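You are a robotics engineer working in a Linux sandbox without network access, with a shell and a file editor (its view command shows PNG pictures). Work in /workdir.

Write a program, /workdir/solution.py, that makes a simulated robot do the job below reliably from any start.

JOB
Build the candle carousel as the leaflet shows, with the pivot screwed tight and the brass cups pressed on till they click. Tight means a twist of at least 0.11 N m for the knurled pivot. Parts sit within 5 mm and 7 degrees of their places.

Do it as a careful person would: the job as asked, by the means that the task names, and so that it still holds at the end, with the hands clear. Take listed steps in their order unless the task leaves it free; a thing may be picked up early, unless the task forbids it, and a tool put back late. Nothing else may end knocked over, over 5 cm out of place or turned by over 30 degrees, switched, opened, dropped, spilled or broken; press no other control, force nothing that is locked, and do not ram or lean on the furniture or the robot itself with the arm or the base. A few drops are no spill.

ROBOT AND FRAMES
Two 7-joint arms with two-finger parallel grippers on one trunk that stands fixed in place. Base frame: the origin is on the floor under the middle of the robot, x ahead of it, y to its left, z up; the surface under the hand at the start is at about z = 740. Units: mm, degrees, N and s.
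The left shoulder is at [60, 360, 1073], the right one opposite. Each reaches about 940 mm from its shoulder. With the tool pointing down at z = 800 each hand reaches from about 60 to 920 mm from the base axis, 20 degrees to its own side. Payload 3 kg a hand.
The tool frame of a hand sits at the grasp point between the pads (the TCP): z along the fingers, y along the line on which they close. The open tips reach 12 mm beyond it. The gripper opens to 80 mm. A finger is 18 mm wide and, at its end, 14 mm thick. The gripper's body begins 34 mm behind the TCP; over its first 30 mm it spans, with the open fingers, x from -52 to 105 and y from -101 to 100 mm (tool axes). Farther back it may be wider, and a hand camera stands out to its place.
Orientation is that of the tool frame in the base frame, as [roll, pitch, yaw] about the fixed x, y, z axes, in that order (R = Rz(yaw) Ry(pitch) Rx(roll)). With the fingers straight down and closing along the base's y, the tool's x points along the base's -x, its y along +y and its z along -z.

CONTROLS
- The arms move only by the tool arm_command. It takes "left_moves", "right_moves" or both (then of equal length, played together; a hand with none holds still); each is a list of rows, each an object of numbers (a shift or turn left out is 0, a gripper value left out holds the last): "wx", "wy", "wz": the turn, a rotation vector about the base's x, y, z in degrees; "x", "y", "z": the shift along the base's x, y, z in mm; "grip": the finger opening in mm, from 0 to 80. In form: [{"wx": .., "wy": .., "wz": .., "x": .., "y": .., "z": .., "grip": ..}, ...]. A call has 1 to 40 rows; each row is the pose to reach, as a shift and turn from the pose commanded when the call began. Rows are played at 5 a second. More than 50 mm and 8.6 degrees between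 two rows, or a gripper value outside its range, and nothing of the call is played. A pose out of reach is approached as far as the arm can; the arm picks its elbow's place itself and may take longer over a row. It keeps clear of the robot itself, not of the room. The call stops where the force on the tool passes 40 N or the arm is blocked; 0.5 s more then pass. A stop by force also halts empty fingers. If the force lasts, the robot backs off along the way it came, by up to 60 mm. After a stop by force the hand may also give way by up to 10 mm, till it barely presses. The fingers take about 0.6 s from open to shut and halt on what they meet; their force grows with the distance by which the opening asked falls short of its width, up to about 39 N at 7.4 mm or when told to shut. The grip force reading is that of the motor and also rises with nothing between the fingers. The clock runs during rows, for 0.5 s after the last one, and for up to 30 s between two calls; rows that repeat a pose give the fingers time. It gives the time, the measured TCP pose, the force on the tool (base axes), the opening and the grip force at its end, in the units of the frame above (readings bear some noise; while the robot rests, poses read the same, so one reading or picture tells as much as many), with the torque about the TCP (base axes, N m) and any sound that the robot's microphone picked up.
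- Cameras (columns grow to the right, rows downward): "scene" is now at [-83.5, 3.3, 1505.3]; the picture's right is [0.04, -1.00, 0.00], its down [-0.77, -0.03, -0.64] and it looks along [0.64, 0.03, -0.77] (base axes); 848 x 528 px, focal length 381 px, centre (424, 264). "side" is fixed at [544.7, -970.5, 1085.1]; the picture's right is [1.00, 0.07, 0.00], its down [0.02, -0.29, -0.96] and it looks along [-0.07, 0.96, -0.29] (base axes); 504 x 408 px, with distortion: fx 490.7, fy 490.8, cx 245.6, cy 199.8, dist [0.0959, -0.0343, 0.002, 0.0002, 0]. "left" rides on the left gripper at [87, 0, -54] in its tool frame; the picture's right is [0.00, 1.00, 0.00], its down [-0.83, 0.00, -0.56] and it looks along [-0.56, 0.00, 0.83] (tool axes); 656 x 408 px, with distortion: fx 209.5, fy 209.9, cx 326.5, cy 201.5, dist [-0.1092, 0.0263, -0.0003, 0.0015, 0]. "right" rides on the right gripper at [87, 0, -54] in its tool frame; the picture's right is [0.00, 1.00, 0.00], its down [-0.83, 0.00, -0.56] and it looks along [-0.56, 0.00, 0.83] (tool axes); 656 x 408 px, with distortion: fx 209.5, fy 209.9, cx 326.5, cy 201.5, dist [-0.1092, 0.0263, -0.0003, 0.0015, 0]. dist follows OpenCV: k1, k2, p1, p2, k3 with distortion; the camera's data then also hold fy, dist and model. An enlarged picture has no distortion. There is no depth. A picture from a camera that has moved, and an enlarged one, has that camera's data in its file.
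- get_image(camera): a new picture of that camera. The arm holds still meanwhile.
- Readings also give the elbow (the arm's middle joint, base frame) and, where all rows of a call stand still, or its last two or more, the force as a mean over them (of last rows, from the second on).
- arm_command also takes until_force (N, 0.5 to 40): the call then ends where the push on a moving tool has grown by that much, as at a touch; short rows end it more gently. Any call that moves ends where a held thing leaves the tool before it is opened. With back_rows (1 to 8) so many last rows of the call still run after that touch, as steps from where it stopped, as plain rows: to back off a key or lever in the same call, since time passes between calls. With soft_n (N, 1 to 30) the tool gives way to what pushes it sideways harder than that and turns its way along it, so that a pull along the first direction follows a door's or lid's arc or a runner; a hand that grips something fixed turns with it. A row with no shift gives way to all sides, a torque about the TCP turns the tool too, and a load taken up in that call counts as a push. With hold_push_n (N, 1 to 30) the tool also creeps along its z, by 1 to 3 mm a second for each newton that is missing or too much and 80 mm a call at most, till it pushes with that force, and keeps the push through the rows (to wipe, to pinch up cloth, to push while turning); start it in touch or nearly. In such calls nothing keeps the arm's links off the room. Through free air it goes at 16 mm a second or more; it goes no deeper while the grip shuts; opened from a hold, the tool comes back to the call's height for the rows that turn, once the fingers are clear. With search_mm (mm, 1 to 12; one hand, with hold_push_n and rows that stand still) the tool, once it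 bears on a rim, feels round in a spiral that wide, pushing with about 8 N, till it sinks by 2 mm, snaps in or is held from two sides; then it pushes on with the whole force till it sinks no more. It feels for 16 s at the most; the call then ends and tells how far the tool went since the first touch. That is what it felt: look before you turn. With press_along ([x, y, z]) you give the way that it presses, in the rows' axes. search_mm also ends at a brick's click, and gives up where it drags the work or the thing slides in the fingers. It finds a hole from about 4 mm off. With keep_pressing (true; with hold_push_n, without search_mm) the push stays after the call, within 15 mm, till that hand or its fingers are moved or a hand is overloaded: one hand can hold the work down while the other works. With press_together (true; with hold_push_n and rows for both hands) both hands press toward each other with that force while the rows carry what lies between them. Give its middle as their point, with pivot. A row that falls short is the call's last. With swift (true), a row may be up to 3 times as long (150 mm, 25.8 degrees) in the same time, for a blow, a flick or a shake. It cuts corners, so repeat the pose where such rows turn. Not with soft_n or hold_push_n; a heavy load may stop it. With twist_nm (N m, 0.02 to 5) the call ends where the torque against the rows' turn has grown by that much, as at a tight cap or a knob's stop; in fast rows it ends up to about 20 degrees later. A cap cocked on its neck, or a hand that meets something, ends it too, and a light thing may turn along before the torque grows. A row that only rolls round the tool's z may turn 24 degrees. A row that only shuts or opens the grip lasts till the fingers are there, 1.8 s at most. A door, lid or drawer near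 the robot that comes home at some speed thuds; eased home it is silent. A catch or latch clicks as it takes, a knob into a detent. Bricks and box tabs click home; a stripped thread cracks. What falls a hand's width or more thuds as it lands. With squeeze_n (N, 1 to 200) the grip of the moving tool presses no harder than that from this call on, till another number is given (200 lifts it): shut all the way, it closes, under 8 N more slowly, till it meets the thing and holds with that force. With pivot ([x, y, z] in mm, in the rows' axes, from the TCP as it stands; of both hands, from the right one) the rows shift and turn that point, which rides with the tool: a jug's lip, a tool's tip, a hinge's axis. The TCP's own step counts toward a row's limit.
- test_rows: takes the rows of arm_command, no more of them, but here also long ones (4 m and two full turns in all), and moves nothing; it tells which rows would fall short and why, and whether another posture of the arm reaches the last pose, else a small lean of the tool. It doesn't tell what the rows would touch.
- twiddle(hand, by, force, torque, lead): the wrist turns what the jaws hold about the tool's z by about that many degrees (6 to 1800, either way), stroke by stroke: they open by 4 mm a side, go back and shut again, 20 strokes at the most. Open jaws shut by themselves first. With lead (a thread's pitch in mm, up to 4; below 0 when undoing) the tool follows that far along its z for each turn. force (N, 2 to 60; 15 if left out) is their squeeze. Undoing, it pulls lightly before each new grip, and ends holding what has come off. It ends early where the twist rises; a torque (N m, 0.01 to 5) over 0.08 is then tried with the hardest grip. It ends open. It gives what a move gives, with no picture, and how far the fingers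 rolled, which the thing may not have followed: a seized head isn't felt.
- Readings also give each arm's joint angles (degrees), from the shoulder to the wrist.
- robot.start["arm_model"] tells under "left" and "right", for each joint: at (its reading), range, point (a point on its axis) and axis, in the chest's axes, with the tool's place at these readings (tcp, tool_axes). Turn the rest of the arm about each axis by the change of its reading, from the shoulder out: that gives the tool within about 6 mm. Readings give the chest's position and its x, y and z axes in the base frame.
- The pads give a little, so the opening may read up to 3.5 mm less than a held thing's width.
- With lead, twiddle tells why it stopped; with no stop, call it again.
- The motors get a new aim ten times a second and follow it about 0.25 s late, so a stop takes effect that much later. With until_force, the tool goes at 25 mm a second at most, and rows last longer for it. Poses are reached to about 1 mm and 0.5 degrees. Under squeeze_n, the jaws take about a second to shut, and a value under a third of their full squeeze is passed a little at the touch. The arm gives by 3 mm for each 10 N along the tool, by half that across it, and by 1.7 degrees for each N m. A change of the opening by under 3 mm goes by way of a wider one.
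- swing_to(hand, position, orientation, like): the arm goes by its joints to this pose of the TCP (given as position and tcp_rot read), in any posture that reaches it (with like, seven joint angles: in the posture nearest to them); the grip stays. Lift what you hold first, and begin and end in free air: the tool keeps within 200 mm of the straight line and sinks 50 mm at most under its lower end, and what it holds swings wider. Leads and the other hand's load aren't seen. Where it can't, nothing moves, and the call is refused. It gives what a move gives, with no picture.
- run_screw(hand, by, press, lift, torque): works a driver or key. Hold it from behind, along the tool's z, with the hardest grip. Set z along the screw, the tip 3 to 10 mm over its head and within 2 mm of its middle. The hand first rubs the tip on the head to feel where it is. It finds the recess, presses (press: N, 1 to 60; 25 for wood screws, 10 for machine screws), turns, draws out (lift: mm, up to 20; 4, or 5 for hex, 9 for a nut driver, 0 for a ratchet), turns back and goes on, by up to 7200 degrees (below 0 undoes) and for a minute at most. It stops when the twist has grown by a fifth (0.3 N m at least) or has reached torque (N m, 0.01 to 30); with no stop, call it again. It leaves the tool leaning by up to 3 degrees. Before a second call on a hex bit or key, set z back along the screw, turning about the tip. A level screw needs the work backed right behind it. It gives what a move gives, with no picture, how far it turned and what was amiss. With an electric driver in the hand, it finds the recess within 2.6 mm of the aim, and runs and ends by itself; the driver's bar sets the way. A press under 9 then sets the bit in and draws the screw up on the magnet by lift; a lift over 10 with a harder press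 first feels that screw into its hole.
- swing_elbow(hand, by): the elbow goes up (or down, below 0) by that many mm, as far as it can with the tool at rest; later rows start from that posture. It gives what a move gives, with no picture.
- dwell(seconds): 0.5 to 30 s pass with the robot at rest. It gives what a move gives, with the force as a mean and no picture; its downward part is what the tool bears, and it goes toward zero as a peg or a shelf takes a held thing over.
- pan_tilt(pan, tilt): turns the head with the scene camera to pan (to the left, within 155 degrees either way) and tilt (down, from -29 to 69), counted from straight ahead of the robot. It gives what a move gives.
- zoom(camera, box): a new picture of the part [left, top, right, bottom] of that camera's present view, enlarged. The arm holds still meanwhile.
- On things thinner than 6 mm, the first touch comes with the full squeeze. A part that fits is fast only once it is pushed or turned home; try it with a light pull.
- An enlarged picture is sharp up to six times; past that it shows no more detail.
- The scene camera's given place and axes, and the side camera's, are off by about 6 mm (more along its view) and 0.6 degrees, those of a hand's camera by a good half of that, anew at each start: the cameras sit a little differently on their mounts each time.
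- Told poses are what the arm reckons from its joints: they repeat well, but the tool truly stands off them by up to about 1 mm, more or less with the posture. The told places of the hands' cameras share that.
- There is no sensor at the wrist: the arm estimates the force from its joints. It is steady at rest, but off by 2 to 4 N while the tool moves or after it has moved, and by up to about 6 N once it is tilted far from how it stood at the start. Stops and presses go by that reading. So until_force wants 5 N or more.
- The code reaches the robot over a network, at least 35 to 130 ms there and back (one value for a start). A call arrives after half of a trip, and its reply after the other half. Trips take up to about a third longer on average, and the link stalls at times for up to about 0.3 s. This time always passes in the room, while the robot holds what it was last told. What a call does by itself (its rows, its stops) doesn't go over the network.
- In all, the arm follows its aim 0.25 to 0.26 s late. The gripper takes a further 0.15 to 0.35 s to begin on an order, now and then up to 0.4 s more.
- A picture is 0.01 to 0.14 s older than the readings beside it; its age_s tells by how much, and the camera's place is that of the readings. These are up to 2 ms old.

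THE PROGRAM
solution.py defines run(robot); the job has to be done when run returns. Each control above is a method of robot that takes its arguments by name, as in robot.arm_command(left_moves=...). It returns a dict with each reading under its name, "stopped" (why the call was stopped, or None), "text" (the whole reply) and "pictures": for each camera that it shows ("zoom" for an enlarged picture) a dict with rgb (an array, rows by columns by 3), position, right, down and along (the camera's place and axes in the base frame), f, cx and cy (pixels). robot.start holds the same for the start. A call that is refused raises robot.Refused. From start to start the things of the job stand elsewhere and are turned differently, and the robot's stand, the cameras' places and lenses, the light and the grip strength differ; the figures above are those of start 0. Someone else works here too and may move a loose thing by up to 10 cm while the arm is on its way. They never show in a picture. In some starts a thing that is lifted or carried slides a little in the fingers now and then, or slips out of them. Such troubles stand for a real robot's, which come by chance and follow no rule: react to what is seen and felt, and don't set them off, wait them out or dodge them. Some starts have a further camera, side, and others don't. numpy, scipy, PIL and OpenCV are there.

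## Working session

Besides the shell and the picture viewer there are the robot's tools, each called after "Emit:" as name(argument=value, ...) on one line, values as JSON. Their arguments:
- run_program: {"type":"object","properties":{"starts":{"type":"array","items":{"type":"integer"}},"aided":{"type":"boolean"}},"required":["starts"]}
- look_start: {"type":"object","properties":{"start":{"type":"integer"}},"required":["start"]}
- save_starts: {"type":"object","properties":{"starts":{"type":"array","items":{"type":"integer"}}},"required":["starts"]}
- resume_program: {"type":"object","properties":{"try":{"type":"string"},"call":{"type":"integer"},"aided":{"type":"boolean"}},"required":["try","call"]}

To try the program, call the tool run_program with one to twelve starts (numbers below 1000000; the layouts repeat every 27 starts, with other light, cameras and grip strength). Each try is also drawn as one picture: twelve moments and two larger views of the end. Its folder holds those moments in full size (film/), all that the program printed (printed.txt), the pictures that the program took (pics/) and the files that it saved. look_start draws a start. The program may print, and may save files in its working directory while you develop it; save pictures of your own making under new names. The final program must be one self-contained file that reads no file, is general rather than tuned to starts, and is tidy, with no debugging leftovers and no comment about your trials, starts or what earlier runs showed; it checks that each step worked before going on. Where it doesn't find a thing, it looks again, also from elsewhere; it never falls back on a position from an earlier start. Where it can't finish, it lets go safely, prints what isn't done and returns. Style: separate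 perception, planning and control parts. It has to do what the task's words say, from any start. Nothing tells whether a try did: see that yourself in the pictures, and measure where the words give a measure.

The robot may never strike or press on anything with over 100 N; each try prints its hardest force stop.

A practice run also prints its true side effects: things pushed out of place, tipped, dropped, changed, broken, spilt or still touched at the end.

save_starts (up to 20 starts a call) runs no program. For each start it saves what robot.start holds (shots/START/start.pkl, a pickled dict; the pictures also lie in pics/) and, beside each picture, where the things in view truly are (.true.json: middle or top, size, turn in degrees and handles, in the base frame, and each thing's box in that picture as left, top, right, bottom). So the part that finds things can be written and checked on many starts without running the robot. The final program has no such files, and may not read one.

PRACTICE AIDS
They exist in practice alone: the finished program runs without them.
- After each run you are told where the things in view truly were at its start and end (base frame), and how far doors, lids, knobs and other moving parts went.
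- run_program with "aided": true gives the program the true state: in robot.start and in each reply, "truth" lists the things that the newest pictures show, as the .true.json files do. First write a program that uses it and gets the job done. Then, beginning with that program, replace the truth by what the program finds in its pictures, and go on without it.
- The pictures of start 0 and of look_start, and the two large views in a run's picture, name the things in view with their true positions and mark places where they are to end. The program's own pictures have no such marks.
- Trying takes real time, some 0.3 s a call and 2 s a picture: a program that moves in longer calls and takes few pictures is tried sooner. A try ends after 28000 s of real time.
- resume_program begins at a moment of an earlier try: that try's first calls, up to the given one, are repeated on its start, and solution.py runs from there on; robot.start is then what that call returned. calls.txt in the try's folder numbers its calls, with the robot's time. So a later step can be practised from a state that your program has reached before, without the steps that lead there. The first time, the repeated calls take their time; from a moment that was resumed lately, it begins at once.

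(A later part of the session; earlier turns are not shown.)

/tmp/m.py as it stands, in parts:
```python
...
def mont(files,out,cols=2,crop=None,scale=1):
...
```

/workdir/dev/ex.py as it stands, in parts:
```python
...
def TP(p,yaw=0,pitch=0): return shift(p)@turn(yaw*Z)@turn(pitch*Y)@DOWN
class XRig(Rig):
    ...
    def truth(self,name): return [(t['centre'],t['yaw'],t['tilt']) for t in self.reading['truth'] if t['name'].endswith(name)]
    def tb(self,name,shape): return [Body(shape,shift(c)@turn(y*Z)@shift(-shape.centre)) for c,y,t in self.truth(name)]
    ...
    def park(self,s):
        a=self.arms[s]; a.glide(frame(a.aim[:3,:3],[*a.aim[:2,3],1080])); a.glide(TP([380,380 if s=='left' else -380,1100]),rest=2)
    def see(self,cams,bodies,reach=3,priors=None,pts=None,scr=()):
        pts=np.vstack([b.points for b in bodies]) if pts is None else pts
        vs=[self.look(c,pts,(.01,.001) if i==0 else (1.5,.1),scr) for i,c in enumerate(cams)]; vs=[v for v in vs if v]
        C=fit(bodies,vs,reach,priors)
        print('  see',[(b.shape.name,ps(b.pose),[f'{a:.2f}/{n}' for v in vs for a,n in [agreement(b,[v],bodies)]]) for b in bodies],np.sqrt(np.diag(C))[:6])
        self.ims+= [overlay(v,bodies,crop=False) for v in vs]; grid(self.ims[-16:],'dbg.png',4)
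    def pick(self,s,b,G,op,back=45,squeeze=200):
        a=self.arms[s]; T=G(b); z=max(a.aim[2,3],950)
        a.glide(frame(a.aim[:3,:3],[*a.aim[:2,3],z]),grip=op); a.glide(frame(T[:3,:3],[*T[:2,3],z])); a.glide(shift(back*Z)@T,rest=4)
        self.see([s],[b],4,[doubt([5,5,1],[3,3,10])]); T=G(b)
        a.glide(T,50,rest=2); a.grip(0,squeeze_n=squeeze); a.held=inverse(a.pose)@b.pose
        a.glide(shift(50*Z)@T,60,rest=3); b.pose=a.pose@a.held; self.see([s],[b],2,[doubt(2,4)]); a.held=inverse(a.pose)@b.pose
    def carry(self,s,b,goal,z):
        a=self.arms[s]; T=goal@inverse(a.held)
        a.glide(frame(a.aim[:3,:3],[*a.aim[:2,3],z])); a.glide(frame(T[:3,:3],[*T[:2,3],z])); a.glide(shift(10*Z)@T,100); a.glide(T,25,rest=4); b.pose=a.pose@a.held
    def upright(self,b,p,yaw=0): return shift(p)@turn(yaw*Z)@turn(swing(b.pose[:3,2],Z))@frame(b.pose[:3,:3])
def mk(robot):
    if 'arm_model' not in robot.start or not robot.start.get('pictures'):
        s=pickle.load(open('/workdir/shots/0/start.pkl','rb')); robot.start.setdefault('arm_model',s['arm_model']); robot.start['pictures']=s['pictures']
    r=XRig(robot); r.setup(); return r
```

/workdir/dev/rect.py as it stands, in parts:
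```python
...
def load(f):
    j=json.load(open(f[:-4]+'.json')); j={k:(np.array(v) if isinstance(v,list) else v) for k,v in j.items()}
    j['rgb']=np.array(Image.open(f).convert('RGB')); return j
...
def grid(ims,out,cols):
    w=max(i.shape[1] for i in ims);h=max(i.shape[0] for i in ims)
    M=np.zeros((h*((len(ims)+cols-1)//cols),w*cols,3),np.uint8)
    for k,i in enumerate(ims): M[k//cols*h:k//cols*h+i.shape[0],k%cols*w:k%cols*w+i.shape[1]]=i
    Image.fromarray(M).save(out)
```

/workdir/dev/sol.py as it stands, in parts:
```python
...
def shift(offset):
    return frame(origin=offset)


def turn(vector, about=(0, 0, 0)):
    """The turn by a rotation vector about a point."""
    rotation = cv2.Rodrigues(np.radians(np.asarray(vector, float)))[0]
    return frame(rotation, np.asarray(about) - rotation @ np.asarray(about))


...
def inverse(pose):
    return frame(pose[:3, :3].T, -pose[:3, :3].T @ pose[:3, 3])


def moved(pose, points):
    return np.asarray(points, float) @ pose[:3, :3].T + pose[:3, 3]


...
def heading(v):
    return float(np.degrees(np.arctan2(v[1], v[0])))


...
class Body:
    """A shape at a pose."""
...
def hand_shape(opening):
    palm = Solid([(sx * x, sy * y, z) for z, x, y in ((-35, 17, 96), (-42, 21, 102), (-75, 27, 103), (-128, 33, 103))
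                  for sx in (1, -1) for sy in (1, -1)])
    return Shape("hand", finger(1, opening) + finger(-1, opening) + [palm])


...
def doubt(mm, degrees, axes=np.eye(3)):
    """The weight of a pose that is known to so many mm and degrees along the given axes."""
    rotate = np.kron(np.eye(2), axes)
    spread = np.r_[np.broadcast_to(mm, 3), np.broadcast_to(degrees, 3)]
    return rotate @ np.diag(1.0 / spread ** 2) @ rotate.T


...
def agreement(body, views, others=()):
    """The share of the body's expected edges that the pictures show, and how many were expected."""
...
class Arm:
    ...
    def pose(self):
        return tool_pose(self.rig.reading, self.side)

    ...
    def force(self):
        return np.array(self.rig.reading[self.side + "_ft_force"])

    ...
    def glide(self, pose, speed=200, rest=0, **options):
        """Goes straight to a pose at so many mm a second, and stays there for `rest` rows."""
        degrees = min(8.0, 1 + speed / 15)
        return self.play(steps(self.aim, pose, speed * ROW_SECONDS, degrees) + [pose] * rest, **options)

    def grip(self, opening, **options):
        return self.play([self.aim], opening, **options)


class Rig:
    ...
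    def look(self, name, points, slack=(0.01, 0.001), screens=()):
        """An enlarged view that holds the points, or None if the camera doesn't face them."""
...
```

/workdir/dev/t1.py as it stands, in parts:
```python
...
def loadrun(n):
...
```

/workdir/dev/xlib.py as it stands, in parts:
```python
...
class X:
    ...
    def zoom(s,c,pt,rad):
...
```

View /workdir/runs/009_start0/dbg.png

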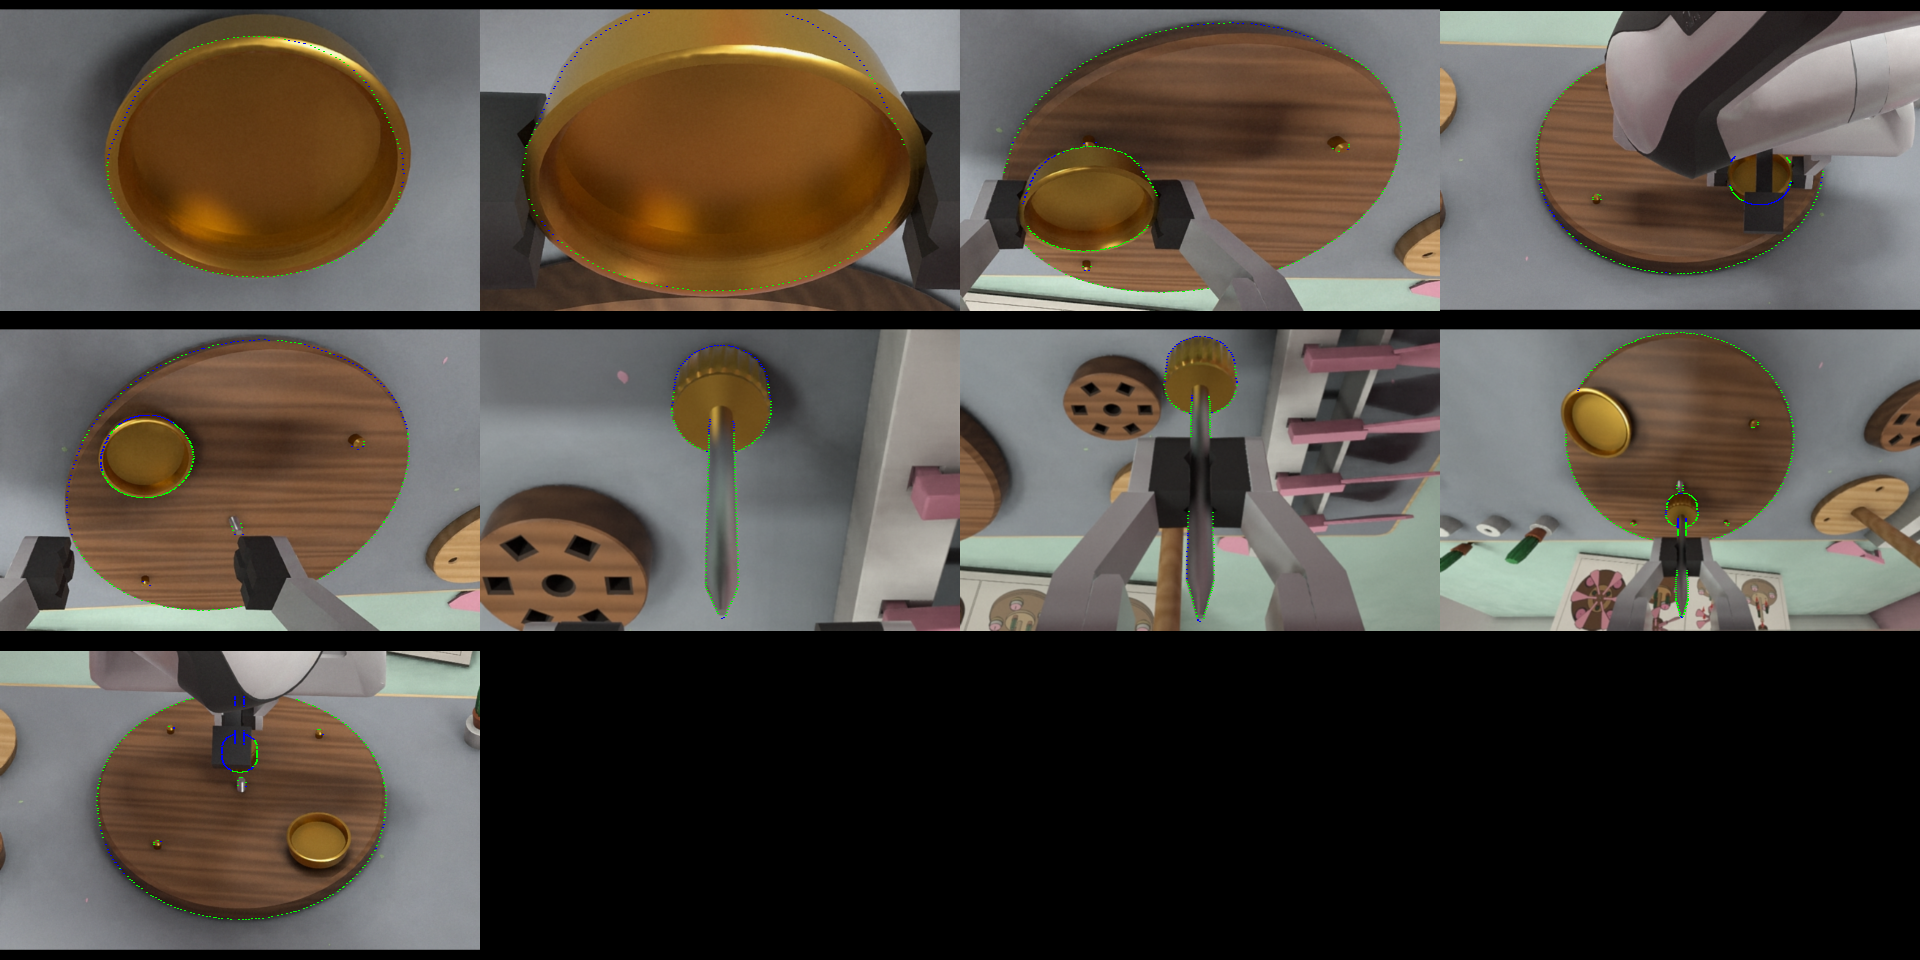

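View /workdir/start0/pics/000_scene.png

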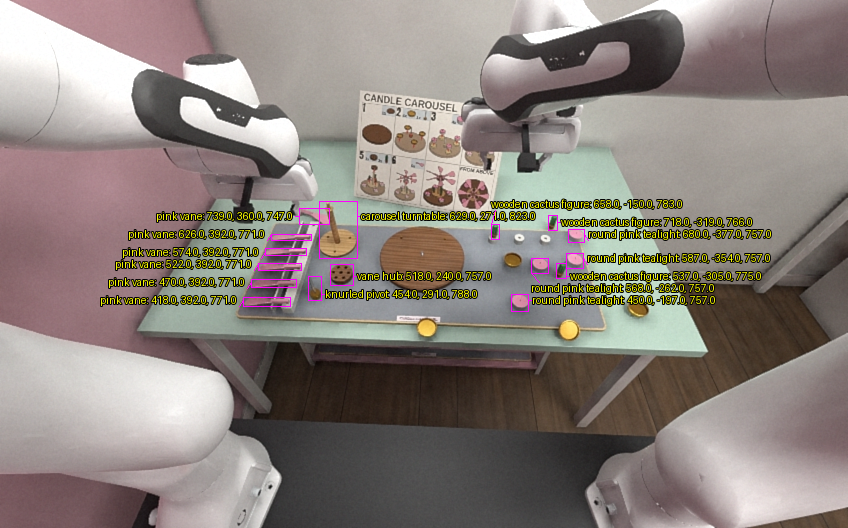

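```bash
cd /workdir/dev; cat t1.py; echo ------; cat t4.py | head -70; echo -----; cat rect.py m.py; ls ../runs/007_start10 ../runs/008_start0 ../runs/006_start0; ls ../v | tr '\n' ' '
```

```text
from dv import *
def loadrun(n):
    st,log=pickle.load(open(f'../runs/007_start{n}/log.pkl','rb'))
    sps={};V=[]
    for l in log:
        T=told_pose(l['pic']); key=(l['cam'],l['st']['time'] if l['cam'] in('left','right') else 0)
        sp=sps.setdefault(key,Standpoint(T,(2,.3) if l['cam'] in('left','right') else (6,.6)))
        v=View(l['pic'],sp,screens=[Body(hand_shape(l['st'][h+'_grip_width']),tool_pose(l['st'],h)) for h in('left','right')])
        v.l=l; v.told=T; v.cam=l['cam']; v.tag=l['tag']; V.append(v); del l['pic']
    return st,V
def tb(st,name,shape):
    return [Body(shape,shift(t['centre'])@turn(t['yaw']*Z)@shift(-shape.centre)) for t in st['truth'] if t['name'].endswith(name)]
if __name__=='__main__':
    st,V=loadrun(10)
    tt=tb(st,'turntable',TURNTABLE)[0]; hub=tb(st,'hub',HUB)[0]; base=Body(BASE,shift([583,-60,765]))
    use=[v for v in V if v.tag in('base','tt','stud','peg')]
    t=time.time()
    fit([tt,hub,base],[v for v in use if v.tag in('base','tt')],12,[doubt(.1,.1),doubt(.3,.3),doubt(2,.1)])
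    fit([tt,hub,base],use,2,[doubt(.1,.1),doubt(.3,.3),doubt(2,.1)])
    print(time.time()-t)
    for b in(tt,hub,base): print(ps(b.pose),agreement(b,use))
    for v in use:
        if v.tag=='base': D=inverse(v.told)@v.standpoint.pose; print(v.cam,D[:3,3],turn_of(D))
    grid([overlay(V[i],[tt,hub,base],(640,400),False) for i in(19,20,22,30,31,32,38,75,76)],'../v/a.png',3)
def calrun(n):
    st,V=loadrun(n); cal=pickle.load(open('cal.pkl','rb'))
    for v in V:
        C,d=cal[n,v.cam]; v.standpoint.pose=shift(d*(0 if 'finger' in v.tag else 1))@v.told@C; v.standpoint.slack=(.5,.05)
    return st,V
------
from t1 import *
from types import SimpleNamespace as NS
def hand(p,opening):
    def fg(side):
        def piece(stuff,*levels): return Solid([(sign*half,side*(opening/2+y),z) for z,half,*ys in levels for y in ys for sign in(1,-1)],stuff)
        return [piece("rubber",(p.z0,p.w,p.y0,p.y1),(p.z1,p.w,p.y0,p.y1),(p.z2,p.w2,p.y0,p.y1),(p.z3,5,p.y0,p.y1)),
                piece("grey",(p.z0,p.w,p.y1,p.y2),(p.z1,p.w,p.y1,p.y2),(p.z2,p.w2,p.y1,p.y2),(p.z3,5,p.y1,p.y2)),
                piece('grey',(p.z0,p.w,p.a0,p.a1),(p.zk,p.wk,p.b0,p.b1)),piece('grey',(p.zk,p.wk,p.b0,p.b1),(-42,p.wk,p.b0,p.b1)),piece(None,(p.zk+3,10.5,p.b0-3,p.b0+3),(-31,10.5,8,p.b0+3),(-42,10.5,8,p.b0+3))]
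    return Shape(f'hand{opening}',fg(1)+fg(-1)+[hand_shape(0).solids[-1]])
p0=dict(z0=-5.3,w=9,y0=0,y1=9.2,z1=8,z2=10.8,w2=7.8,z3=12,y2=14.2,a0=7.5,a1=15.7,zk=-22,wk=10.5,b0=17,b1=25.3)
cases=[];ws=set()
for n in(10,11,23):
    st,V=calrun(n)
    for c in('left','right'):
        vs=[v for v in V if v.cam==c and 'finger' in v.tag]
        for k in range(3):
            g=vs[3*k:3*k+3]; w=g[0].l['st'][c+'_grip_width']; ws.add(w)
            for v in g: v.screens=[]
            cases.append(([Body(hand(NS(**p0),w),tool_pose(g[0].l['st'],c))],g,[doubt(.01,.01)]))
    del V
shapefit(lambda p:[hand(p,w) for w in ws],p0,cases,7,wide=4)
print(ws,[round(float(agreement(b[0],g)[0]),2) for b,g,_ in cases])
grid([overlay(v,b,(640,400),False) for b,g,_ in cases[3:6] for v in g],'../v/a.png',3)
-----
import numpy as np, json, cv2, glob
from PIL import Image
def load(f):
    j=json.load(open(f[:-4]+'.json')); j={k:(np.array(v) if isinstance(v,list) else v) for k,v in j.items()}
    j['rgb']=np.array(Image.open(f).convert('RGB')); return j
def proj(p,X):
    q=(X-p['position'])@np.array([p['right'],p['down'],p['along']]).T
    return q[...,:2]/q[...,2:]*p['f']+[p['cx'],p['cy']]
def rect(p,c,ex,ey,w,h,s,g=5):
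    u,v=np.meshgrid((np.arange(2*w*s)/s-w),(h-np.arange(2*h*s)/s))
    X=np.array(c)+u[...,None]*ex+v[...,None]*ey
    uv=proj(p,X).astype(np.float32)
    im=cv2.remap(p['rgb'],uv[...,0],uv[...,1],cv2.INTER_CUBIC)
    o=im.copy()
    for k in range(-400,401,g):
        cv2.line(o,(int((k+w)*s),0),(int((k+w)*s),9999),(0,255,255),1); cv2.line(o,(0,int((h-k)*s)),(9999,int((h-k)*s)),(0,255,255),1)
    im=cv2.addWeighted(im,.75,o,.25,0)
    for k in range(-400,401,2*g):
        cv2.putText(im,str(k),(int((k+w)*s)+1,11),0,.4,(255,255,0)); cv2.putText(im,str(k),(0,int((h-k)*s)-1),0,.4,(255,255,0))
    return im
def grid(ims,out,cols):
    w=max(i.shape[1] for i in ims);h=max(i.shape[0] for i in ims)
    M=np.zeros((h*((len(ims)+cols-1)//cols),w*cols,3),np.uint8)
    for k,i in enumerate(ims): M[k//cols*h:k//cols*h+i.shape[0],k%cols*w:k%cols*w+i.shape[1]]=i
    Image.fromarray(M).save(out)
import sys
from PIL import Image
def mont(files,out,cols=2,crop=None,scale=1):
    ims=[Image.open(f).convert('RGB') for f in files]
    if crop: ims=[i.crop(crop) for i in ims]
    if scale!=1: ims=[i.resize((int(i.width*scale),int(i.height*scale)),Image.LANCZOS) for i in ims]
    w=max(i.width for i in ims);h=max(i.height for i in ims)
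    rows=(len(ims)+cols-1)//cols
    M=Image.new('RGB',(w*cols,h*rows))
    for k,i in enumerate(ims): M.paste(i,((k%cols)*w,(k//cols)*h))
    M.save(out)
../runs/006_start0:
calls.txt
film
film.png
pics
printed.txt
solution.py

../runs/007_start10:
calls.txt
film
film.png
log.pkl
pics
printed.txt
solution.py

../runs/008_start0:
calls.txt
film
film.png
pics
printed.txt
solution.py
a.png b.png 
```

```bash
cd /workdir/dev; cat t5.py | head -60; python -c "
from t1 import *
import collections
for n in (10,11,23):
    st,V=loadrun(n); print(n,collections.Counter((v.cam,v.tag) for v in V)); del V
"; python -c "
from m import *
mont([f'../runs/009_start0/pics/{k}_zoom.png' for k in ('012','017','022','028')],'../v/a.png',2)"
```

```text
from t1 import *
def build(p):
    outline=[(p.x0,p.w0),(p.x1,p.w1),(p.x2,p.w2),(p.x3,0)]
    plate=[(x,s*y,z) for x,y in outline for s in(1,-1) for z in(-p.bt,p.bt)]
    return [Shape("vane",[box((-p.pw,p.pw),(-p.pw,p.pw),(-p.pl,0),"pink"),box((p.a0,p.a1),(-p.aw,p.aw),(0,p.ah),"pink"),Solid(moved(shift(p.bz*Z)@turn(p.tw*X),plate),'pink')]),
      Shape("rack",[box((p.r0,p.r1),(p.ry0,p.ry1),(-18,p.rh),"white"),box((p.r0,p.r1),(p.sy0,p.sy1),(-18,p.sh),"white")],[Mark(ring(p.rs,p.rh,4,(-165+52*i,p.hy),45),Z,"white") for i in range(6)]),
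      Shape("stand",[lathe([(p.sr,-p.sH),(p.sr,-.7),(p.sr-.7,0)],"white")],[Mark(ring(p.so,0,16),Z,"white")]),
      Shape("tray",[box((p.t0,p.t1),(p.t2,p.t3),(-27,-18),"pine")]),
      Shape("cactus",[lathe([(2,-8),(3,-7),(3,0)],"pine",sides=16),lathe([(p.k0,0),(p.k1,p.kh)],"clay",sides=24),lathe([(6.8,p.kh),(p.g0,18),(p.g0,p.gz),(p.g1,42),(1,43.5)],"green",sides=20)]),
      Shape("tealight",[lathe([(18,0),(p.tr,1),(p.tr,p.th)],"tin")],[Mark(ring(p.wr,p.wz,32),Z,"pink",hole=False)])]
p0=dict(x0=34.5,w0=6.5,x1=87,w1=23,x2=96,w2=18,x3=99,bt=.8,pw=2.9,pl=14,a0=-4,a1=37,aw=4,ah=9,bz=4.5,tw=32,r0=-180,r1=110,ry0=293,ry1=317,rh=4,sy0=337,sy1=340,sh=4,rs=5.6,hy=305,sr=12.5,sH=16,so=3.5,t0=-195,t1=120,t2=-405,t3=410,k0=7.5,k1=9.4,kh=12,g0=8,gz=38,g1=5.5,tr=19,th=15.5,wr=18.5,wz=15)
from types import SimpleNamespace as NS
S={s.name:s for s in build(NS(**p0))}
cases=[]
for n in(10,11,23):
    st,V=calrun(n)
    tt=tb(st,'turntable',TURNTABLE)[0]; B=shift(tt.pose[:3,3]+[-50,-200,18])
    use=[v for v in V if v.tag in('vane','rack')]
    vanes=[]
    rack=Body(S['rack'],B)
    for t in st['truth']:
        if t['name']=='pink vane':
            best=[]
            for roll in ([0] if t['tilt']<5 else [-t['tilt'],t['tilt']]):
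              for pitch in(0,8):
                b=Body(S['vane'],shift(t['centre'])@turn(t['yaw']*Z)@turn(pitch*Y)@turn(roll*X)@shift(-VANE.centre)); fit([b],use,4); best.append((agreement(b,use,[rack]),b))
            a,b=max(best,key=lambda x:x[0][0]); print(t['centre'],t['yaw'],t['tilt'],b.centre,Rotation.from_matrix(b.pose[:3,:3]).as_euler('xyz',degrees=True),round(a[0],2),a[1])
            if a[0]>.45: vanes.append(b)
    tray=Body(S['tray'],B)
    cases.append((vanes+[rack,tray],use,[doubt(30,40)]*len(vanes)+[doubt(.01,.01)]*2))
    use=[v for v in V if v.tag in('figure','hold','tealight')]
    bs=[b for b,t in zip(tb(st,'figure',S['cactus'])+tb(st,'tealight',S['tealight']),[t for t in st['truth'] if t['name'][-4:] in('gure','ight')]) if t['tilt']==0]
    sts=[Body(S['stand'],B@shift(s-2*Z)) for s in STANDS]
    for b in sts: fit([b],use,4,[doubt(3,.1)])
    cases.append((bs+sts+[Body(S['tray'],B)],use,[doubt([1,1,.3],.1)]*len(bs)+[doubt(3,.1)]*3+[doubt(.01,.01)]))
    del V
shapefit(build,p0,cases,6,reach=1.5,wide=3,prior=3)
print([ps(b.pose) for b in sts])
grid([overlay(c[1][i],c[0],(640,400),False) for c,ii in((cases[0],(0,1,2,4,5)),(cases[1],(0,1,2,4))) for i in ii],'../v/a.png',3)
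10 Counter({('left', 'vane'): 9, ('left', 'all'): 7, ('right', 'all'): 7, ('right', 'tealight'): 7, ('left', 'finger'): 6, ('right', 'finger'): 6, ('right', 'figure'): 6, ('left', 'base'): 5, ('left', 'stud'): 5, ('left', 'peg'): 5, ('left', 'tt'): 5, ('right', 'base'): 5, ('right', 'stud'): 5, ('right', 'peg'): 5, ('right', 'tt'): 5, ('left', 'fingers'): 3, ('right', 'fingers'): 3, ('left', 'rack'): 2, ('left', 'hub'): 2, ('right', 'hold'): 2, ('scene', 'all'): 1, ('scene', 'base'): 1, ('side', 'base'): 1, ('scene', 'tt'): 1, ('side', 'tt'): 1, ('scene', 'rack'): 1, ('side', 'rack'): 1, ('scene', 'hold'): 1, ('side', 'hold'): 1, ('scene', 'leaf'): 1, ('side', 'leaf'): 1})
11 Counter({('left', 'vane'): 10, ('left', 'all'): 7, ('right', 'all'): 7, ('right', 'tealight'): 7, ('left', 'finger'): 6, ('right', 'finger'): 6, ('right', 'figure'): 6, ('left', 'base'): 5, ('left', 'stud'): 5, ('left', 'peg'): 5, ('left', 'tt'): 5, ('right', 'base'): 5, ('right', 'stud'): 5, ('right', 'peg'): 5, ('right', 'tt'): 5, ('left', 'fingers'): 3, ('right', 'fingers'): 3, ('left', 'rack'): 2, ('left', 'hub'): 2, ('right', 'hold'): 2, ('scene', 'all'): 1, ('scene', 'base'): 1, ('side', 'base'): 1, ('scene', 'tt'): 1, ('side', 'tt'): 1, ('scene', 'rack'): 1, ('side', 'rack'): 1, ('scene', 'hold'): 1, ('side', 'hold'): 1, ('scene', 'leaf'): 1, ('side', 'leaf'): 1})
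23 Counter({('left', 'vane'): 10, ('left', 'all'): 7, ('right', 'all'): 7, ('left', 'finger'): 6, ('right', 'finger'): 6, ('right', 'tealight'): 6, ('left', 'base'): 5, ('left', 'stud'): 5, ('left', 'peg'): 5, ('left', 'tt'): 5, ('right', 'base'): 5, ('right', 'stud'): 5, ('right', 'peg'): 5, ('right', 'tt'): 5, ('right', 'figure'): 5, ('left', 'fingers'): 3, ('right', 'fingers'): 3, ('left', 'rack'): 2, ('right', 'hold'): 2, ('scene', 'all'): 1, ('scene', 'base'): 1, ('side', 'base'): 1, ('scene', 'tt'): 1, ('side', 'tt'): 1, ('scene', 'rack'): 1, ('side', 'rack'): 1, ('scene', 'hold'): 1, ('side', 'hold'): 1, ('scene', 'leaf'): 1, ('side', 'leaf'): 1, ('left', 'hub'): 1})
```

View /workdir/v/a.png

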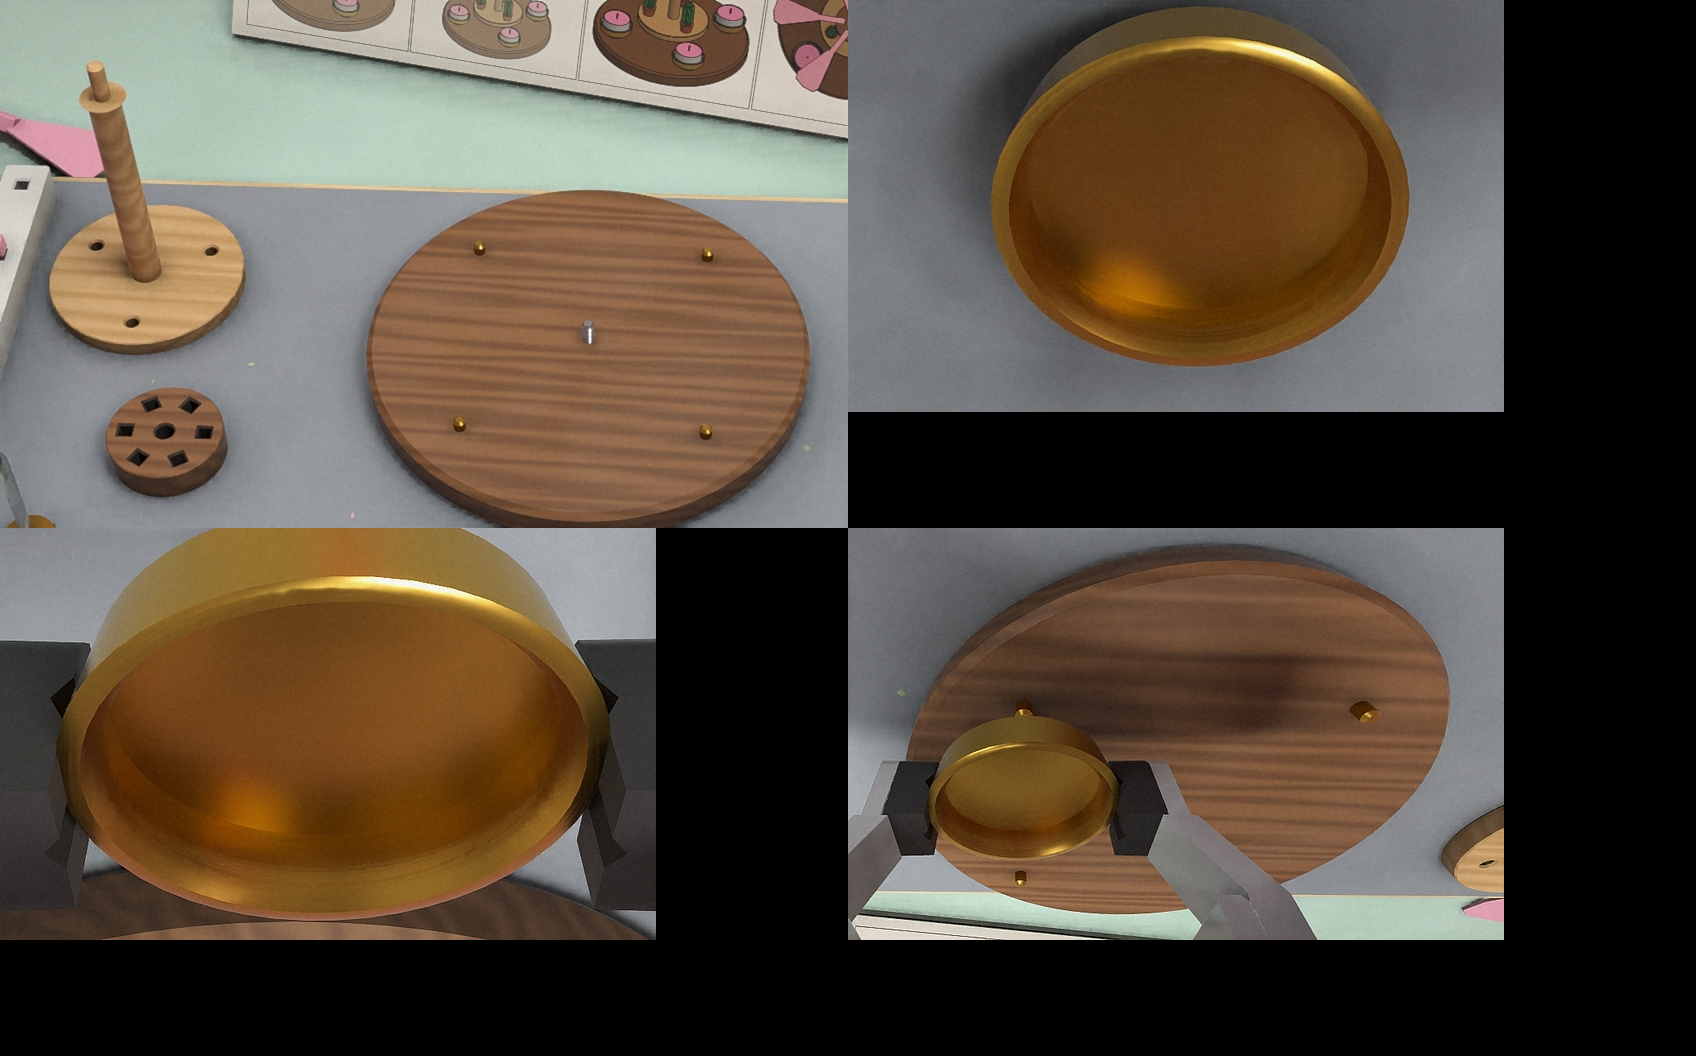

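```bash
cd /workdir; tail -3 runs/009_start0/calls.txt | cut -c1-200; ls -la /tmp/excal.pkl; cat > solution.py <<'EOF'
import sys; sys.path.insert(0,'/workdir/dev')
from ex import *
def lower(r,a,T,zs,lim=5):
    f0=a.force[2]; out=[]
    for z in zs:
        a.glide(shift(z*Z)@T,10,rest=1); out.append(f'{z}:{a.pose[2,3]-T[2,3]:.1f}/{a.force[2]:.0f}')
        if a.force[2]-f0>lim: break
    print(' '.join(out))
def run(robot):
    t0=time.time()
    r=mk(robot); base=r.base; L=r.arms['left']; R=r.arms['right']
    L.grip(30); L.glide(shift(70*Z)@L.aim,80); r.park('left')
    cup=Body(CUP,shift([523,-17,767])); pv=r.tb('pivot',PIVOT)[0]
    r.see(['scene'],[base,cup],4,[doubt([4,4,.3],[.1,.1,5]),doubt([4,4,.3],1)])
    a=R; tl=min(r.tb('tealight',TEALIGHT),key=lambda b:b.pose[0,3])
    r.pick('right',tl,lambda b:TP(b.pose[:3,3]+21*Z,90),50)
    r.carry('right',tl,r.upright(tl,cup.pose[:3,3]+35*Z,-90),900)
    r.see(['right'],[tl,base],2,[doubt(1,2),doubt(1.5,.2)],scr=[cup,pv]); a.held=inverse(a.pose)@tl.pose
    T=r.upright(tl,moved(base.pose,PEGS[2]))@inverse(a.held)
    a.glide(shift(20*Z)@T,30,rest=3); lower(r,a,T,(17,14,12,11,10,9,8,7))
    a.glide(a.pose); a.grip(48); a.glide(shift(70*Z)@a.aim,80,rest=3); r.see(['right'],[cup,base],1,[doubt(1,2),doubt(1.5,.2)]); print(r.truth('tealight'))
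    r.park('right')
    a=L; r.look('scene',TRAY.points+base.pose[:3,3]); tt=r.tb('turntable',TURNTABLE)[0]; hub=r.tb('hub',HUB)[0]
    r.pick('left',tt,lambda b:TP(b.pose[:3,3]+143*Z,0),30)
    r.carry('left',tt,r.upright(tt,base.pose[:3,3]+90*Z),1030)
    r.see(['left','scene'],[tt,base],2,[doubt(1,2),doubt(1.5,.2)],scr=[cup]); a.held=inverse(a.pose)@tt.pose
    T=r.upright(tt,base.pose[:3,3])@inverse(a.held)
    lower(r,a,T,(80,70,60,52,48,44,42,40,38,36,34,32,30,28,26,24,22,20,18,16,14))
    a.glide(shift(1*Z)@a.pose); a.grip(30); a.glide(shift(40*Z)@a.aim,80,rest=3); print(r.truth('turntable')); tt=r.tb('turntable',TURNTABLE)[0]
    r.see(['left','scene'],[tt,base],2,[doubt(1,2),doubt(1.5,.2)],scr=[cup])
    r.pick('left',hub,lambda b:TP(b.pose[:3,3]+15*Z,90),68)
    r.carry('left',hub,r.upright(hub,moved(tt.pose,160*Z),-90),1030)
    r.see(['left','scene'],[hub,tt],2,[doubt(1,2),doubt(1.5,2)],scr=[cup]); a.held=inverse(a.pose)@hub.pose
    T=r.upright(hub,moved(tt.pose,128*Z))@inverse(a.held)
    lower(r,a,T,(22,19,16,13,10,7,4,2,0,-2,-4,-6),12)
    a.glide(shift(.5*Z)@a.pose); a.grip(68); a.glide(shift(40*Z)@a.aim,80,rest=3); print(r.truth('turntable'),r.truth('hub'))
    print('real',time.time()-t0,r.reading['time'])
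EOF
```

```text
61 140.2 s twiddle
62 190.9 s twiddle
63 232.3 s twiddle
-rw-r--r-- 1 agent agent 81638 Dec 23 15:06 /tmp/excal.pkl
```

Emit:
resume_program(try="009_start0", call=63, aided=true)

```text
start 0: the program ran to its end; ended at 379 s after 102 calls; force stops 0; side effects: none; picture: runs/010_start0/film.png
truly, at the start (base frame, mm): carousel turntable middle [629.0, 271.0, 823.0], turned 89.0 degrees; wooden cactus figure middle [718.0, -319.0, 766.0], turned 122.0 degrees; wooden cactus figure middle [537.0, -305.0, 775.0], turned -7.0 degrees; wooden cactus figure middle [658.0, -150.0, 783.0], turned 128.0 degrees; round pink tealight middle [450.0, -197.0, 757.0], turned -55.0 degrees; round pink tealight middle [680.0, -377.0, 757.0], turned 76.0 degrees; round pink tealight middle [568.0, -262.0, 757.0], turned -89.0 degrees; round pink tealight middle [587.0, -354.0, 757.0], turned -26.0 degrees; vane hub middle [518.0, 240.0, 757.0], turned -90.0 degrees; pink vane middle [418.0, 392.0, 771.0], turned 90.0 degrees; pink vane middle [470.0, 392.0, 771.0], turned 90.0 degrees; pink vane middle [522.0, 392.0, 771.0], turned 90.0 degrees; pink vane middle [574.0, 392.0, 771.0], turned 90.0 degrees; pink vane middle [626.0, 392.0, 771.0], turned 90.0 degrees; pink vane middle [739.0, 360.0, 747.0], turned -109.0 degrees; knurled pivot middle [454.0, 291.0, 788.0], turned 131.0 degrees
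truly, at the end (base frame, mm): carousel turntable middle [581.0, 42.0, 857.0], turned 88.0 degrees; wooden cactus figure middle [718.0, -319.0, 766.0], turned 122.0 degrees; wooden cactus figure middle [537.0, -305.0, 775.0], turned -7.0 degrees; wooden cactus figure middle [658.0, -150.0, 783.0], turned 128.0 degrees; round pink tealight middle [522.0, -15.0, 786.0], turned -145.0 degrees; round pink tealight middle [680.0, -377.0, 757.0], turned 76.0 degrees; round pink tealight middle [568.0, -262.0, 757.0], turned -89.0 degrees; round pink tealight middle [587.0, -354.0, 757.0], turned -26.0 degrees; vane hub middle [581.0, 42.0, 919.0], turned 180.0 degrees; pink vane middle [418.0, 392.0, 771.0], turned 90.0 degrees; pink vane middle [470.0, 392.0, 771.0], turned 90.0 degrees; pink vane middle [522.0, 392.0, 771.0], turned 90.0 degrees; pink vane middle [574.0, 392.0, 771.0], turned 90.0 degrees; pink vane middle [626.0, 392.0, 771.0], turned 90.0 degrees; pink vane middle [739.0, 360.0, 746.0], turned -108.0 degrees; knurled pivot middle [581.0, 42.0, 806.0], turned -114.0 degrees
.08 0.24 0.24 0.29 0.32 1.67]
#11 254.0 arm {'squeeze_n': 200} [ 448.5 -194.3  770.7] F[-0.6 -0.4  0.8] Tz0.17 w36.2 
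  see [('tealight', '[ 446.48 -195.56  799.96] tilt 0.2 yaw -53.8', ['0.94/230'])] [0.08 0.29 0.2  0.22 0.23 1.81]
  see [('tealight', '[519.77 -16.98 801.89] tilt 0.5 yaw -143.9', ['0.98/211']), ('base', '[581.14  42.7  767.64] tilt 0.1 yaw -0.8', ['0.91/199'])] [0.32 0.1  0.22 0.31 0.25 1.58]
17:17.5/1 14:14.1/1 12:12.0/0 11:11.5/2 10:11.5/3 9:11.7/6 8:11.7/8
  see [('cup', '[522.12 -15.24 767.12] tilt 0.5 yaw 0.2', ['0.60/170']), ('base', '[581.08  43.05 767.47] tilt 0.1 yaw -0.8', ['0.89/223'])] [0.41 0.22 0.36 0.8  1.23 1.42]
[([522.0, -15.0, 786.0], -145.0, 0), ([680.0, -377.0, 757.0], 76.0, 0), ([568.0, -262.0, 757.0], -89.0, 0), ([587.0, -354.0, 757.0], -26.0, 0)]
  see [('turntable', '[630.2  270.78 748.44] tilt 0.1 yaw 89.0', ['0.87/217'])] [0.13 0.07 0.22 0.04 0.07 0.39]
#39 294.1 arm {'squeeze_n': 200} [630.  270.6 891.1] F[ 1.1 -1.3 -2.5] Tz0.12 w7.2 
  see [('turntable', '[630.24 270.5  798.91] tilt 0.1 yaw 88.5', ['0.86/176'])] [0.12 0.07 0.17 0.05 0.1  0.38]
  see [('turntable', '[581.33  41.8  857.51] tilt 0.3 yaw 88.2', ['0.87/175', '0.83/202']), ('base', '[582.    41.8  767.52] tilt 0.0 yaw -0.8', ['1.00/176', '0.92/195'])] [0.19 0.1  0.21 0.06 0.12 0.55]
80:80.0/-2 70:69.7/-2 60:59.9/-3 52:51.8/0 48:47.5/-2 44:43.9/-3 42:41.9/-3 40:40.0/-1 38:38.0/-3 36:35.9/-1 34:34.2/-2 32:32.1/-2 30:29.8/-0 28:28.3/-1 26:25.9/-3 24:24.1/-2 22:21.4/-1 20:20.3/-3 18:17.7/-1 16:16.1/-2 14:15.8/2
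[([581.0, 42.0, 857.0], 88.0, 0)]
  see [('turntable', '[582.21  41.39 782.85] tilt 0.2 yaw 88.3', ['0.86/214', '0.96/218']), ('base', '[581.9   41.96 767.13] tilt 0.0 yaw -0.7', ['0.99/212', '0.93/225'])] [0.19 0.1  0.28 0.05 0.09 0.37]
  see [('hub', '[519.07 239.5  749.58] tilt 0.5 yaw -90.0', ['0.94/260'])] [0.06 0.15 0.14 0.21 0.25 0.22]
#79 346.4 arm {'squeeze_n': 200} [519.3 239.7 764.1] F[ 2.  -2.6 -1.8] Tz-0.03 w55.2 
  see [('hub', '[519.94 239.26 799.26] tilt 0.5 yaw -90.0', ['0.95/253'])] [0.05 0.14 0.08 0.14 0.16 0.26]
  see [('hub', '[583.05  42.61 942.8 ] tilt 0.4 yaw 179.8', ['1.00/248', '0.62/216']), ('turntable', '[582.47  41.74 782.51] tilt 0.1 yaw 88.3', ['0.84/187', '0.94/207'])] [0.17 0.06 0.1  0.17 0.15 0.25]
22:21.8/-2 19:19.4/-2 16:15.5/-3 13:13.2/-1 10:10.0/-2 7:7.2/-1 4:4.3/-2 2:1.8/-3 0:1.0/2 -2:1.0/6 -4:1.0/11 -6:1.0/13
[([581.0, 42.0, 857.0], 88.0, 0)] [([581.0, 42.0, 919.0], 180.0, 0)]
real 126.89882922172546 378.8
```

```bash
cd /workdir; tail -1 runs/010_start0/calls.txt | cut -c1-200; cat >> dev/ex.py <<'EOF'
def lower(r,a,T,zs,lim=5):
    f0=a.force[2]; out=[]
    for z in zs:
        a.glide(shift(z*Z)@T,10,rest=1); out.append(f'{z}:{a.pose[2,3]-T[2,3]:.1f}/{a.force[2]:.0f}')
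        if a.force[2]-f0>lim: break
    print(' '.join(out))
def rpy(T): return Rotation.from_matrix(T[:3,:3]).as_euler('xyz',degrees=True)
def fitvane(r,cams,c,yaw):
    vs=[r.look(k,np.array(c)+box((-65,65),(-65,65),(-10,10)).points,(.01,.001) if i==0 else (1.5,.1)) for i,k in enumerate(cams)]; best=[]
    for roll in (-85,-31,0,31):
        for pitch in(0,10):
            b=Body(VANE,shift(c)@turn(yaw*Z)@turn(pitch*Y)@turn(roll*X)@shift(-VANE.centre)); fit([b],vs,4); best.append((agreement(b,vs)[0],b))
    a,b=max(best,key=lambda x:x[0]); print('vane',a,b.pose[:3,3],rpy(b.pose)); return b
EOF
cat > solution.py <<'EOF'
import sys; sys.path.insert(0,'/workdir/dev')
from ex import *
def run(robot):
    r=mk(robot); base=r.base; a=r.arms['left']; R=r.arms['right']
    hub=r.tb('hub',HUB)[0]; r.park('left')
    c,yaw,_=r.truth('vane')[1]; v=fitvane(r,['scene'],c,yaw)
    r.pick('left',v,lambda b:b.pose@TP([20,0,13],0),24)
    goal=lambda k:hub.pose@turn(60*k*Z)@shift(VANE_HOLES[0])
    r.carry('left',v,shift(22*Z)@goal(5),1000)
    r.see(['left','scene'],[v,hub],2,[doubt(1,2),doubt(1.5,2)]); a.held=inverse(a.pose)@v.pose
    T=goal(5)@inverse(a.held)
    lower(r,a,T,(17,14,12,10,7,4,2,0,-2,-4,-6),8)
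    a.glide(shift(.5*Z)@a.pose); a.grip(18); a.glide(shift(40*Z)@a.aim,80,rest=3); print(r.truth('turntable'),r.truth('hub'),r.truth('vane')[1])
    r.park('left')
    c,yaw,_=r.truth('vane')[5]; v=fitvane(r,['scene'],c,yaw)
    a.glide(TP([700,380,1100],70))
    G=lambda b:shift(moved(b.pose,[16,0,4.25])+5*Z)@turn(heading(b.pose[:3,0])*Z)@turn(rpy(b.pose)[1]*Y)@TP([0,0,0],180)
    r.pick('left',v,G,24); r.see(['left'],[v],8,[doubt(3,30)]); print(rpy(v.pose))
    h=hand_shape(80); P=box((-60,115),(-110,110),(-170,15)).points
    for T in (turn(-40*Y)@turn(90*Z)@turn(90*X)@turn(0*Z),):
        pass
    for yaw,pitch in((0,0),(90,0),(170,0)):
        R.glide(shift([480,-120,1080])@turn(35*Y)@TP([0,0,0],yaw),rest=3); r.look('scene',moved(R.pose,P)); print(R.pose.round(4).tolist())
EOF
```

```text
165 378.8 s arm_command
```

Emit:
resume_program(try="010_start0", call=165, aided=true)

```text
start 0: the program ran to its end; ended at 452 s after 49 calls; force stops 0; side effects: carousel vane is still touched; picture: runs/011_start0/film.png
truly, at the start (base frame, mm): carousel turntable middle [629.0, 271.0, 823.0], turned 89.0 degrees; wooden cactus figure middle [718.0, -319.0, 766.0], turned 122.0 degrees; wooden cactus figure middle [537.0, -305.0, 775.0], turned -7.0 degrees; wooden cactus figure middle [658.0, -150.0, 783.0], turned 128.0 degrees; round pink tealight middle [450.0, -197.0, 757.0], turned -55.0 degrees; round pink tealight middle [680.0, -377.0, 757.0], turned 76.0 degrees; round pink tealight middle [568.0, -262.0, 757.0], turned -89.0 degrees; round pink tealight middle [587.0, -354.0, 757.0], turned -26.0 degrees; vane hub middle [518.0, 240.0, 757.0], turned -90.0 degrees; pink vane middle [418.0, 392.0, 771.0], turned 90.0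 degrees; pink vane middle [470.0, 392.0, 771.0], turned 90.0 degrees; pink vane middle [522.0, 392.0, 771.0], turned 90.0 degrees; pink vane middle [574.0, 392.0, 771.0], turned 90.0 degrees; pink vane middle [626.0, 392.0, 771.0], turned 90.0 degrees; pink vane middle [739.0, 360.0, 747.0], turned -109.0 degrees; knurled pivot middle [454.0, 291.0, 788.0], turned 131.0 degrees
truly, at the end (base frame, mm): carousel turntable middle [581.0, 42.0, 857.0], turned 88.0 degrees; wooden cactus figure middle [718.0, -319.0, 766.0], turned 122.0 degrees; wooden cactus figure middle [537.0, -305.0, 775.0], turned -7.0 degrees; wooden cactus figure middle [658.0, -150.0, 783.0], turned 128.0 degrees; round pink tealight middle [522.0, -15.0, 786.0], turned -145.0 degrees; round pink tealight middle [680.0, -377.0, 757.0], turned 76.0 degrees; round pink tealight middle [568.0, -262.0, 757.0], turned -89.0 degrees; round pink tealight middle [587.0, -354.0, 757.0], turned -26.0 degrees; vane hub middle [581.0, 42.0, 919.0], turned -180.0 degrees; pink vane middle [418.0, 392.0, 771.0], turned 90.0 degrees; pink vane middle [548.0, 99.0, 926.0], turned 120.0 degrees; pink vane middle [522.0, 392.0, 771.0], turned 90.0 degrees; pink vane middle [574.0, 392.0, 771.0], turned 90.0 degrees; pink vane middle [626.0, 392.0, 771.0], turned 90.0 degrees; pink vane middle [742.0, 360.0, 799.0], turned -108.0 degrees; knurled pivot middle [581.0, 42.0, 806.0], turned -114.0 degrees
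vane 0.8979927753138784 [471.4  347.07 772.88] [-0.41  5.6  90.12]
  see [('vane', '[471.16 345.98 774.52] tilt 5.3 yaw 89.9', ['0.92/225'])] [0.06 0.31 0.56 0.22 0.28 0.07]
#9 394.4 arm {'squeeze_n': 200} [470.8 367.1 785.9] F[ 0.6 -1.9 -0.6] Tz-0.02 w7.2 
  see [('vane', '[471.81 344.82 825.15] tilt 4.4 yaw 89.6', ['0.99/172'])] [0.04 0.32 0.43 0.2  0.2  0.06]
  see [('vane', '[572.08  57.86 948.95] tilt 1.8 yaw 120.0', ['0.99/152', '0.00/141']), ('hub', '[582.59  41.38 911.17] tilt 0.3 yaw 179.9', ['0.90/252', '0.00/41'])] [0.2  0.35 0.44 0.22 0.26 0.09]
17:17.4/-1 14:14.5/-3 12:12.4/-2 10:10.3/-1 7:7.3/-1 4:4.5/-2 2:2.1/-2 0:0.4/0 -2:0.2/3 -4:0.1/10
[([581.0, 42.0, 857.0], 88.0, 0)] [([581.0, 42.0, 919.0], -180.0, 0)] ([548.0, 99.0, 926.0], 120.0, 3)
vane 0.9468574339685817 [758.46 406.55 748.58] [ -31.66    9.14 -107.47]
  see [('vane', '[753.8  403.63 753.3 ] tilt 31.3 yaw -107.6', ['0.98/223'])] [0.09 0.09 0.27 0.31 0.87 0.2 ]
#40 438.1 arm {'squeeze_n': 200} [751.  387.6 760.7] F[ 1.2 -0.1  0.1] Tz0.17 w7.2 
  see [('vane', '[753.31 404.74 803.66] tilt 28.8 yaw -105.5', ['0.48/181'])] [0.36 0.13 0.42 0.92 2.61 0.87]
  see [('vane', '[756.47 403.02 803.68] tilt 6.3 yaw -108.0', ['1.00/192'])] [0.13 0.08 0.17 0.22 0.4  0.15]
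[  -1.42    6.13 -108.02]
[[-0.8202, 0.002, -0.5721, 480.2], [-0.0, 1.0, 0.0035, -120.4], [0.5721, 0.0029, -0.8201, 1080.2], [0.0, 0.0, 0.0, 1.0]]
[[0.0, -0.8171, -0.5764, 480.4], [-1.0, 0.001, -0.0014, -120.0], [0.0017, 0.5764, -0.8171, 1080.1], [0.0, 0.0, 0.0, 1.0]]
[[0.8065, -0.1404, -0.5743, 480.3], [-0.1744, -0.9847, -0.0041, -120.1], [-0.565, 0.1034, -0.8186, 1080.2], [0.0, 0.0, 0.0, 1.0]]
```

```bash
cd /workdir/dev; ls ../runs/011_start0/pics | tail -6; cat > t6.py <<'EOF'
from dv import *
import glob
from rect import rect
fs=sorted(glob.glob('../runs/011_start0/pics/*zoom.png'))[-3:]
Ts=[np.array(eval(l)) for l in open('../runs/011_start0/printed.txt').read().strip().split('\n')[-3:]]
ims=[]
for f,T in zip(fs,Ts):
    p=load(f); ims.append(p['rgb'])
grid(ims,'../v/a.png',2)
EOF
python t6.py
```

```text
240_zoom.json
240_zoom.png
242_zoom.json
242_zoom.png
245_zoom.json
245_zoom.png
```

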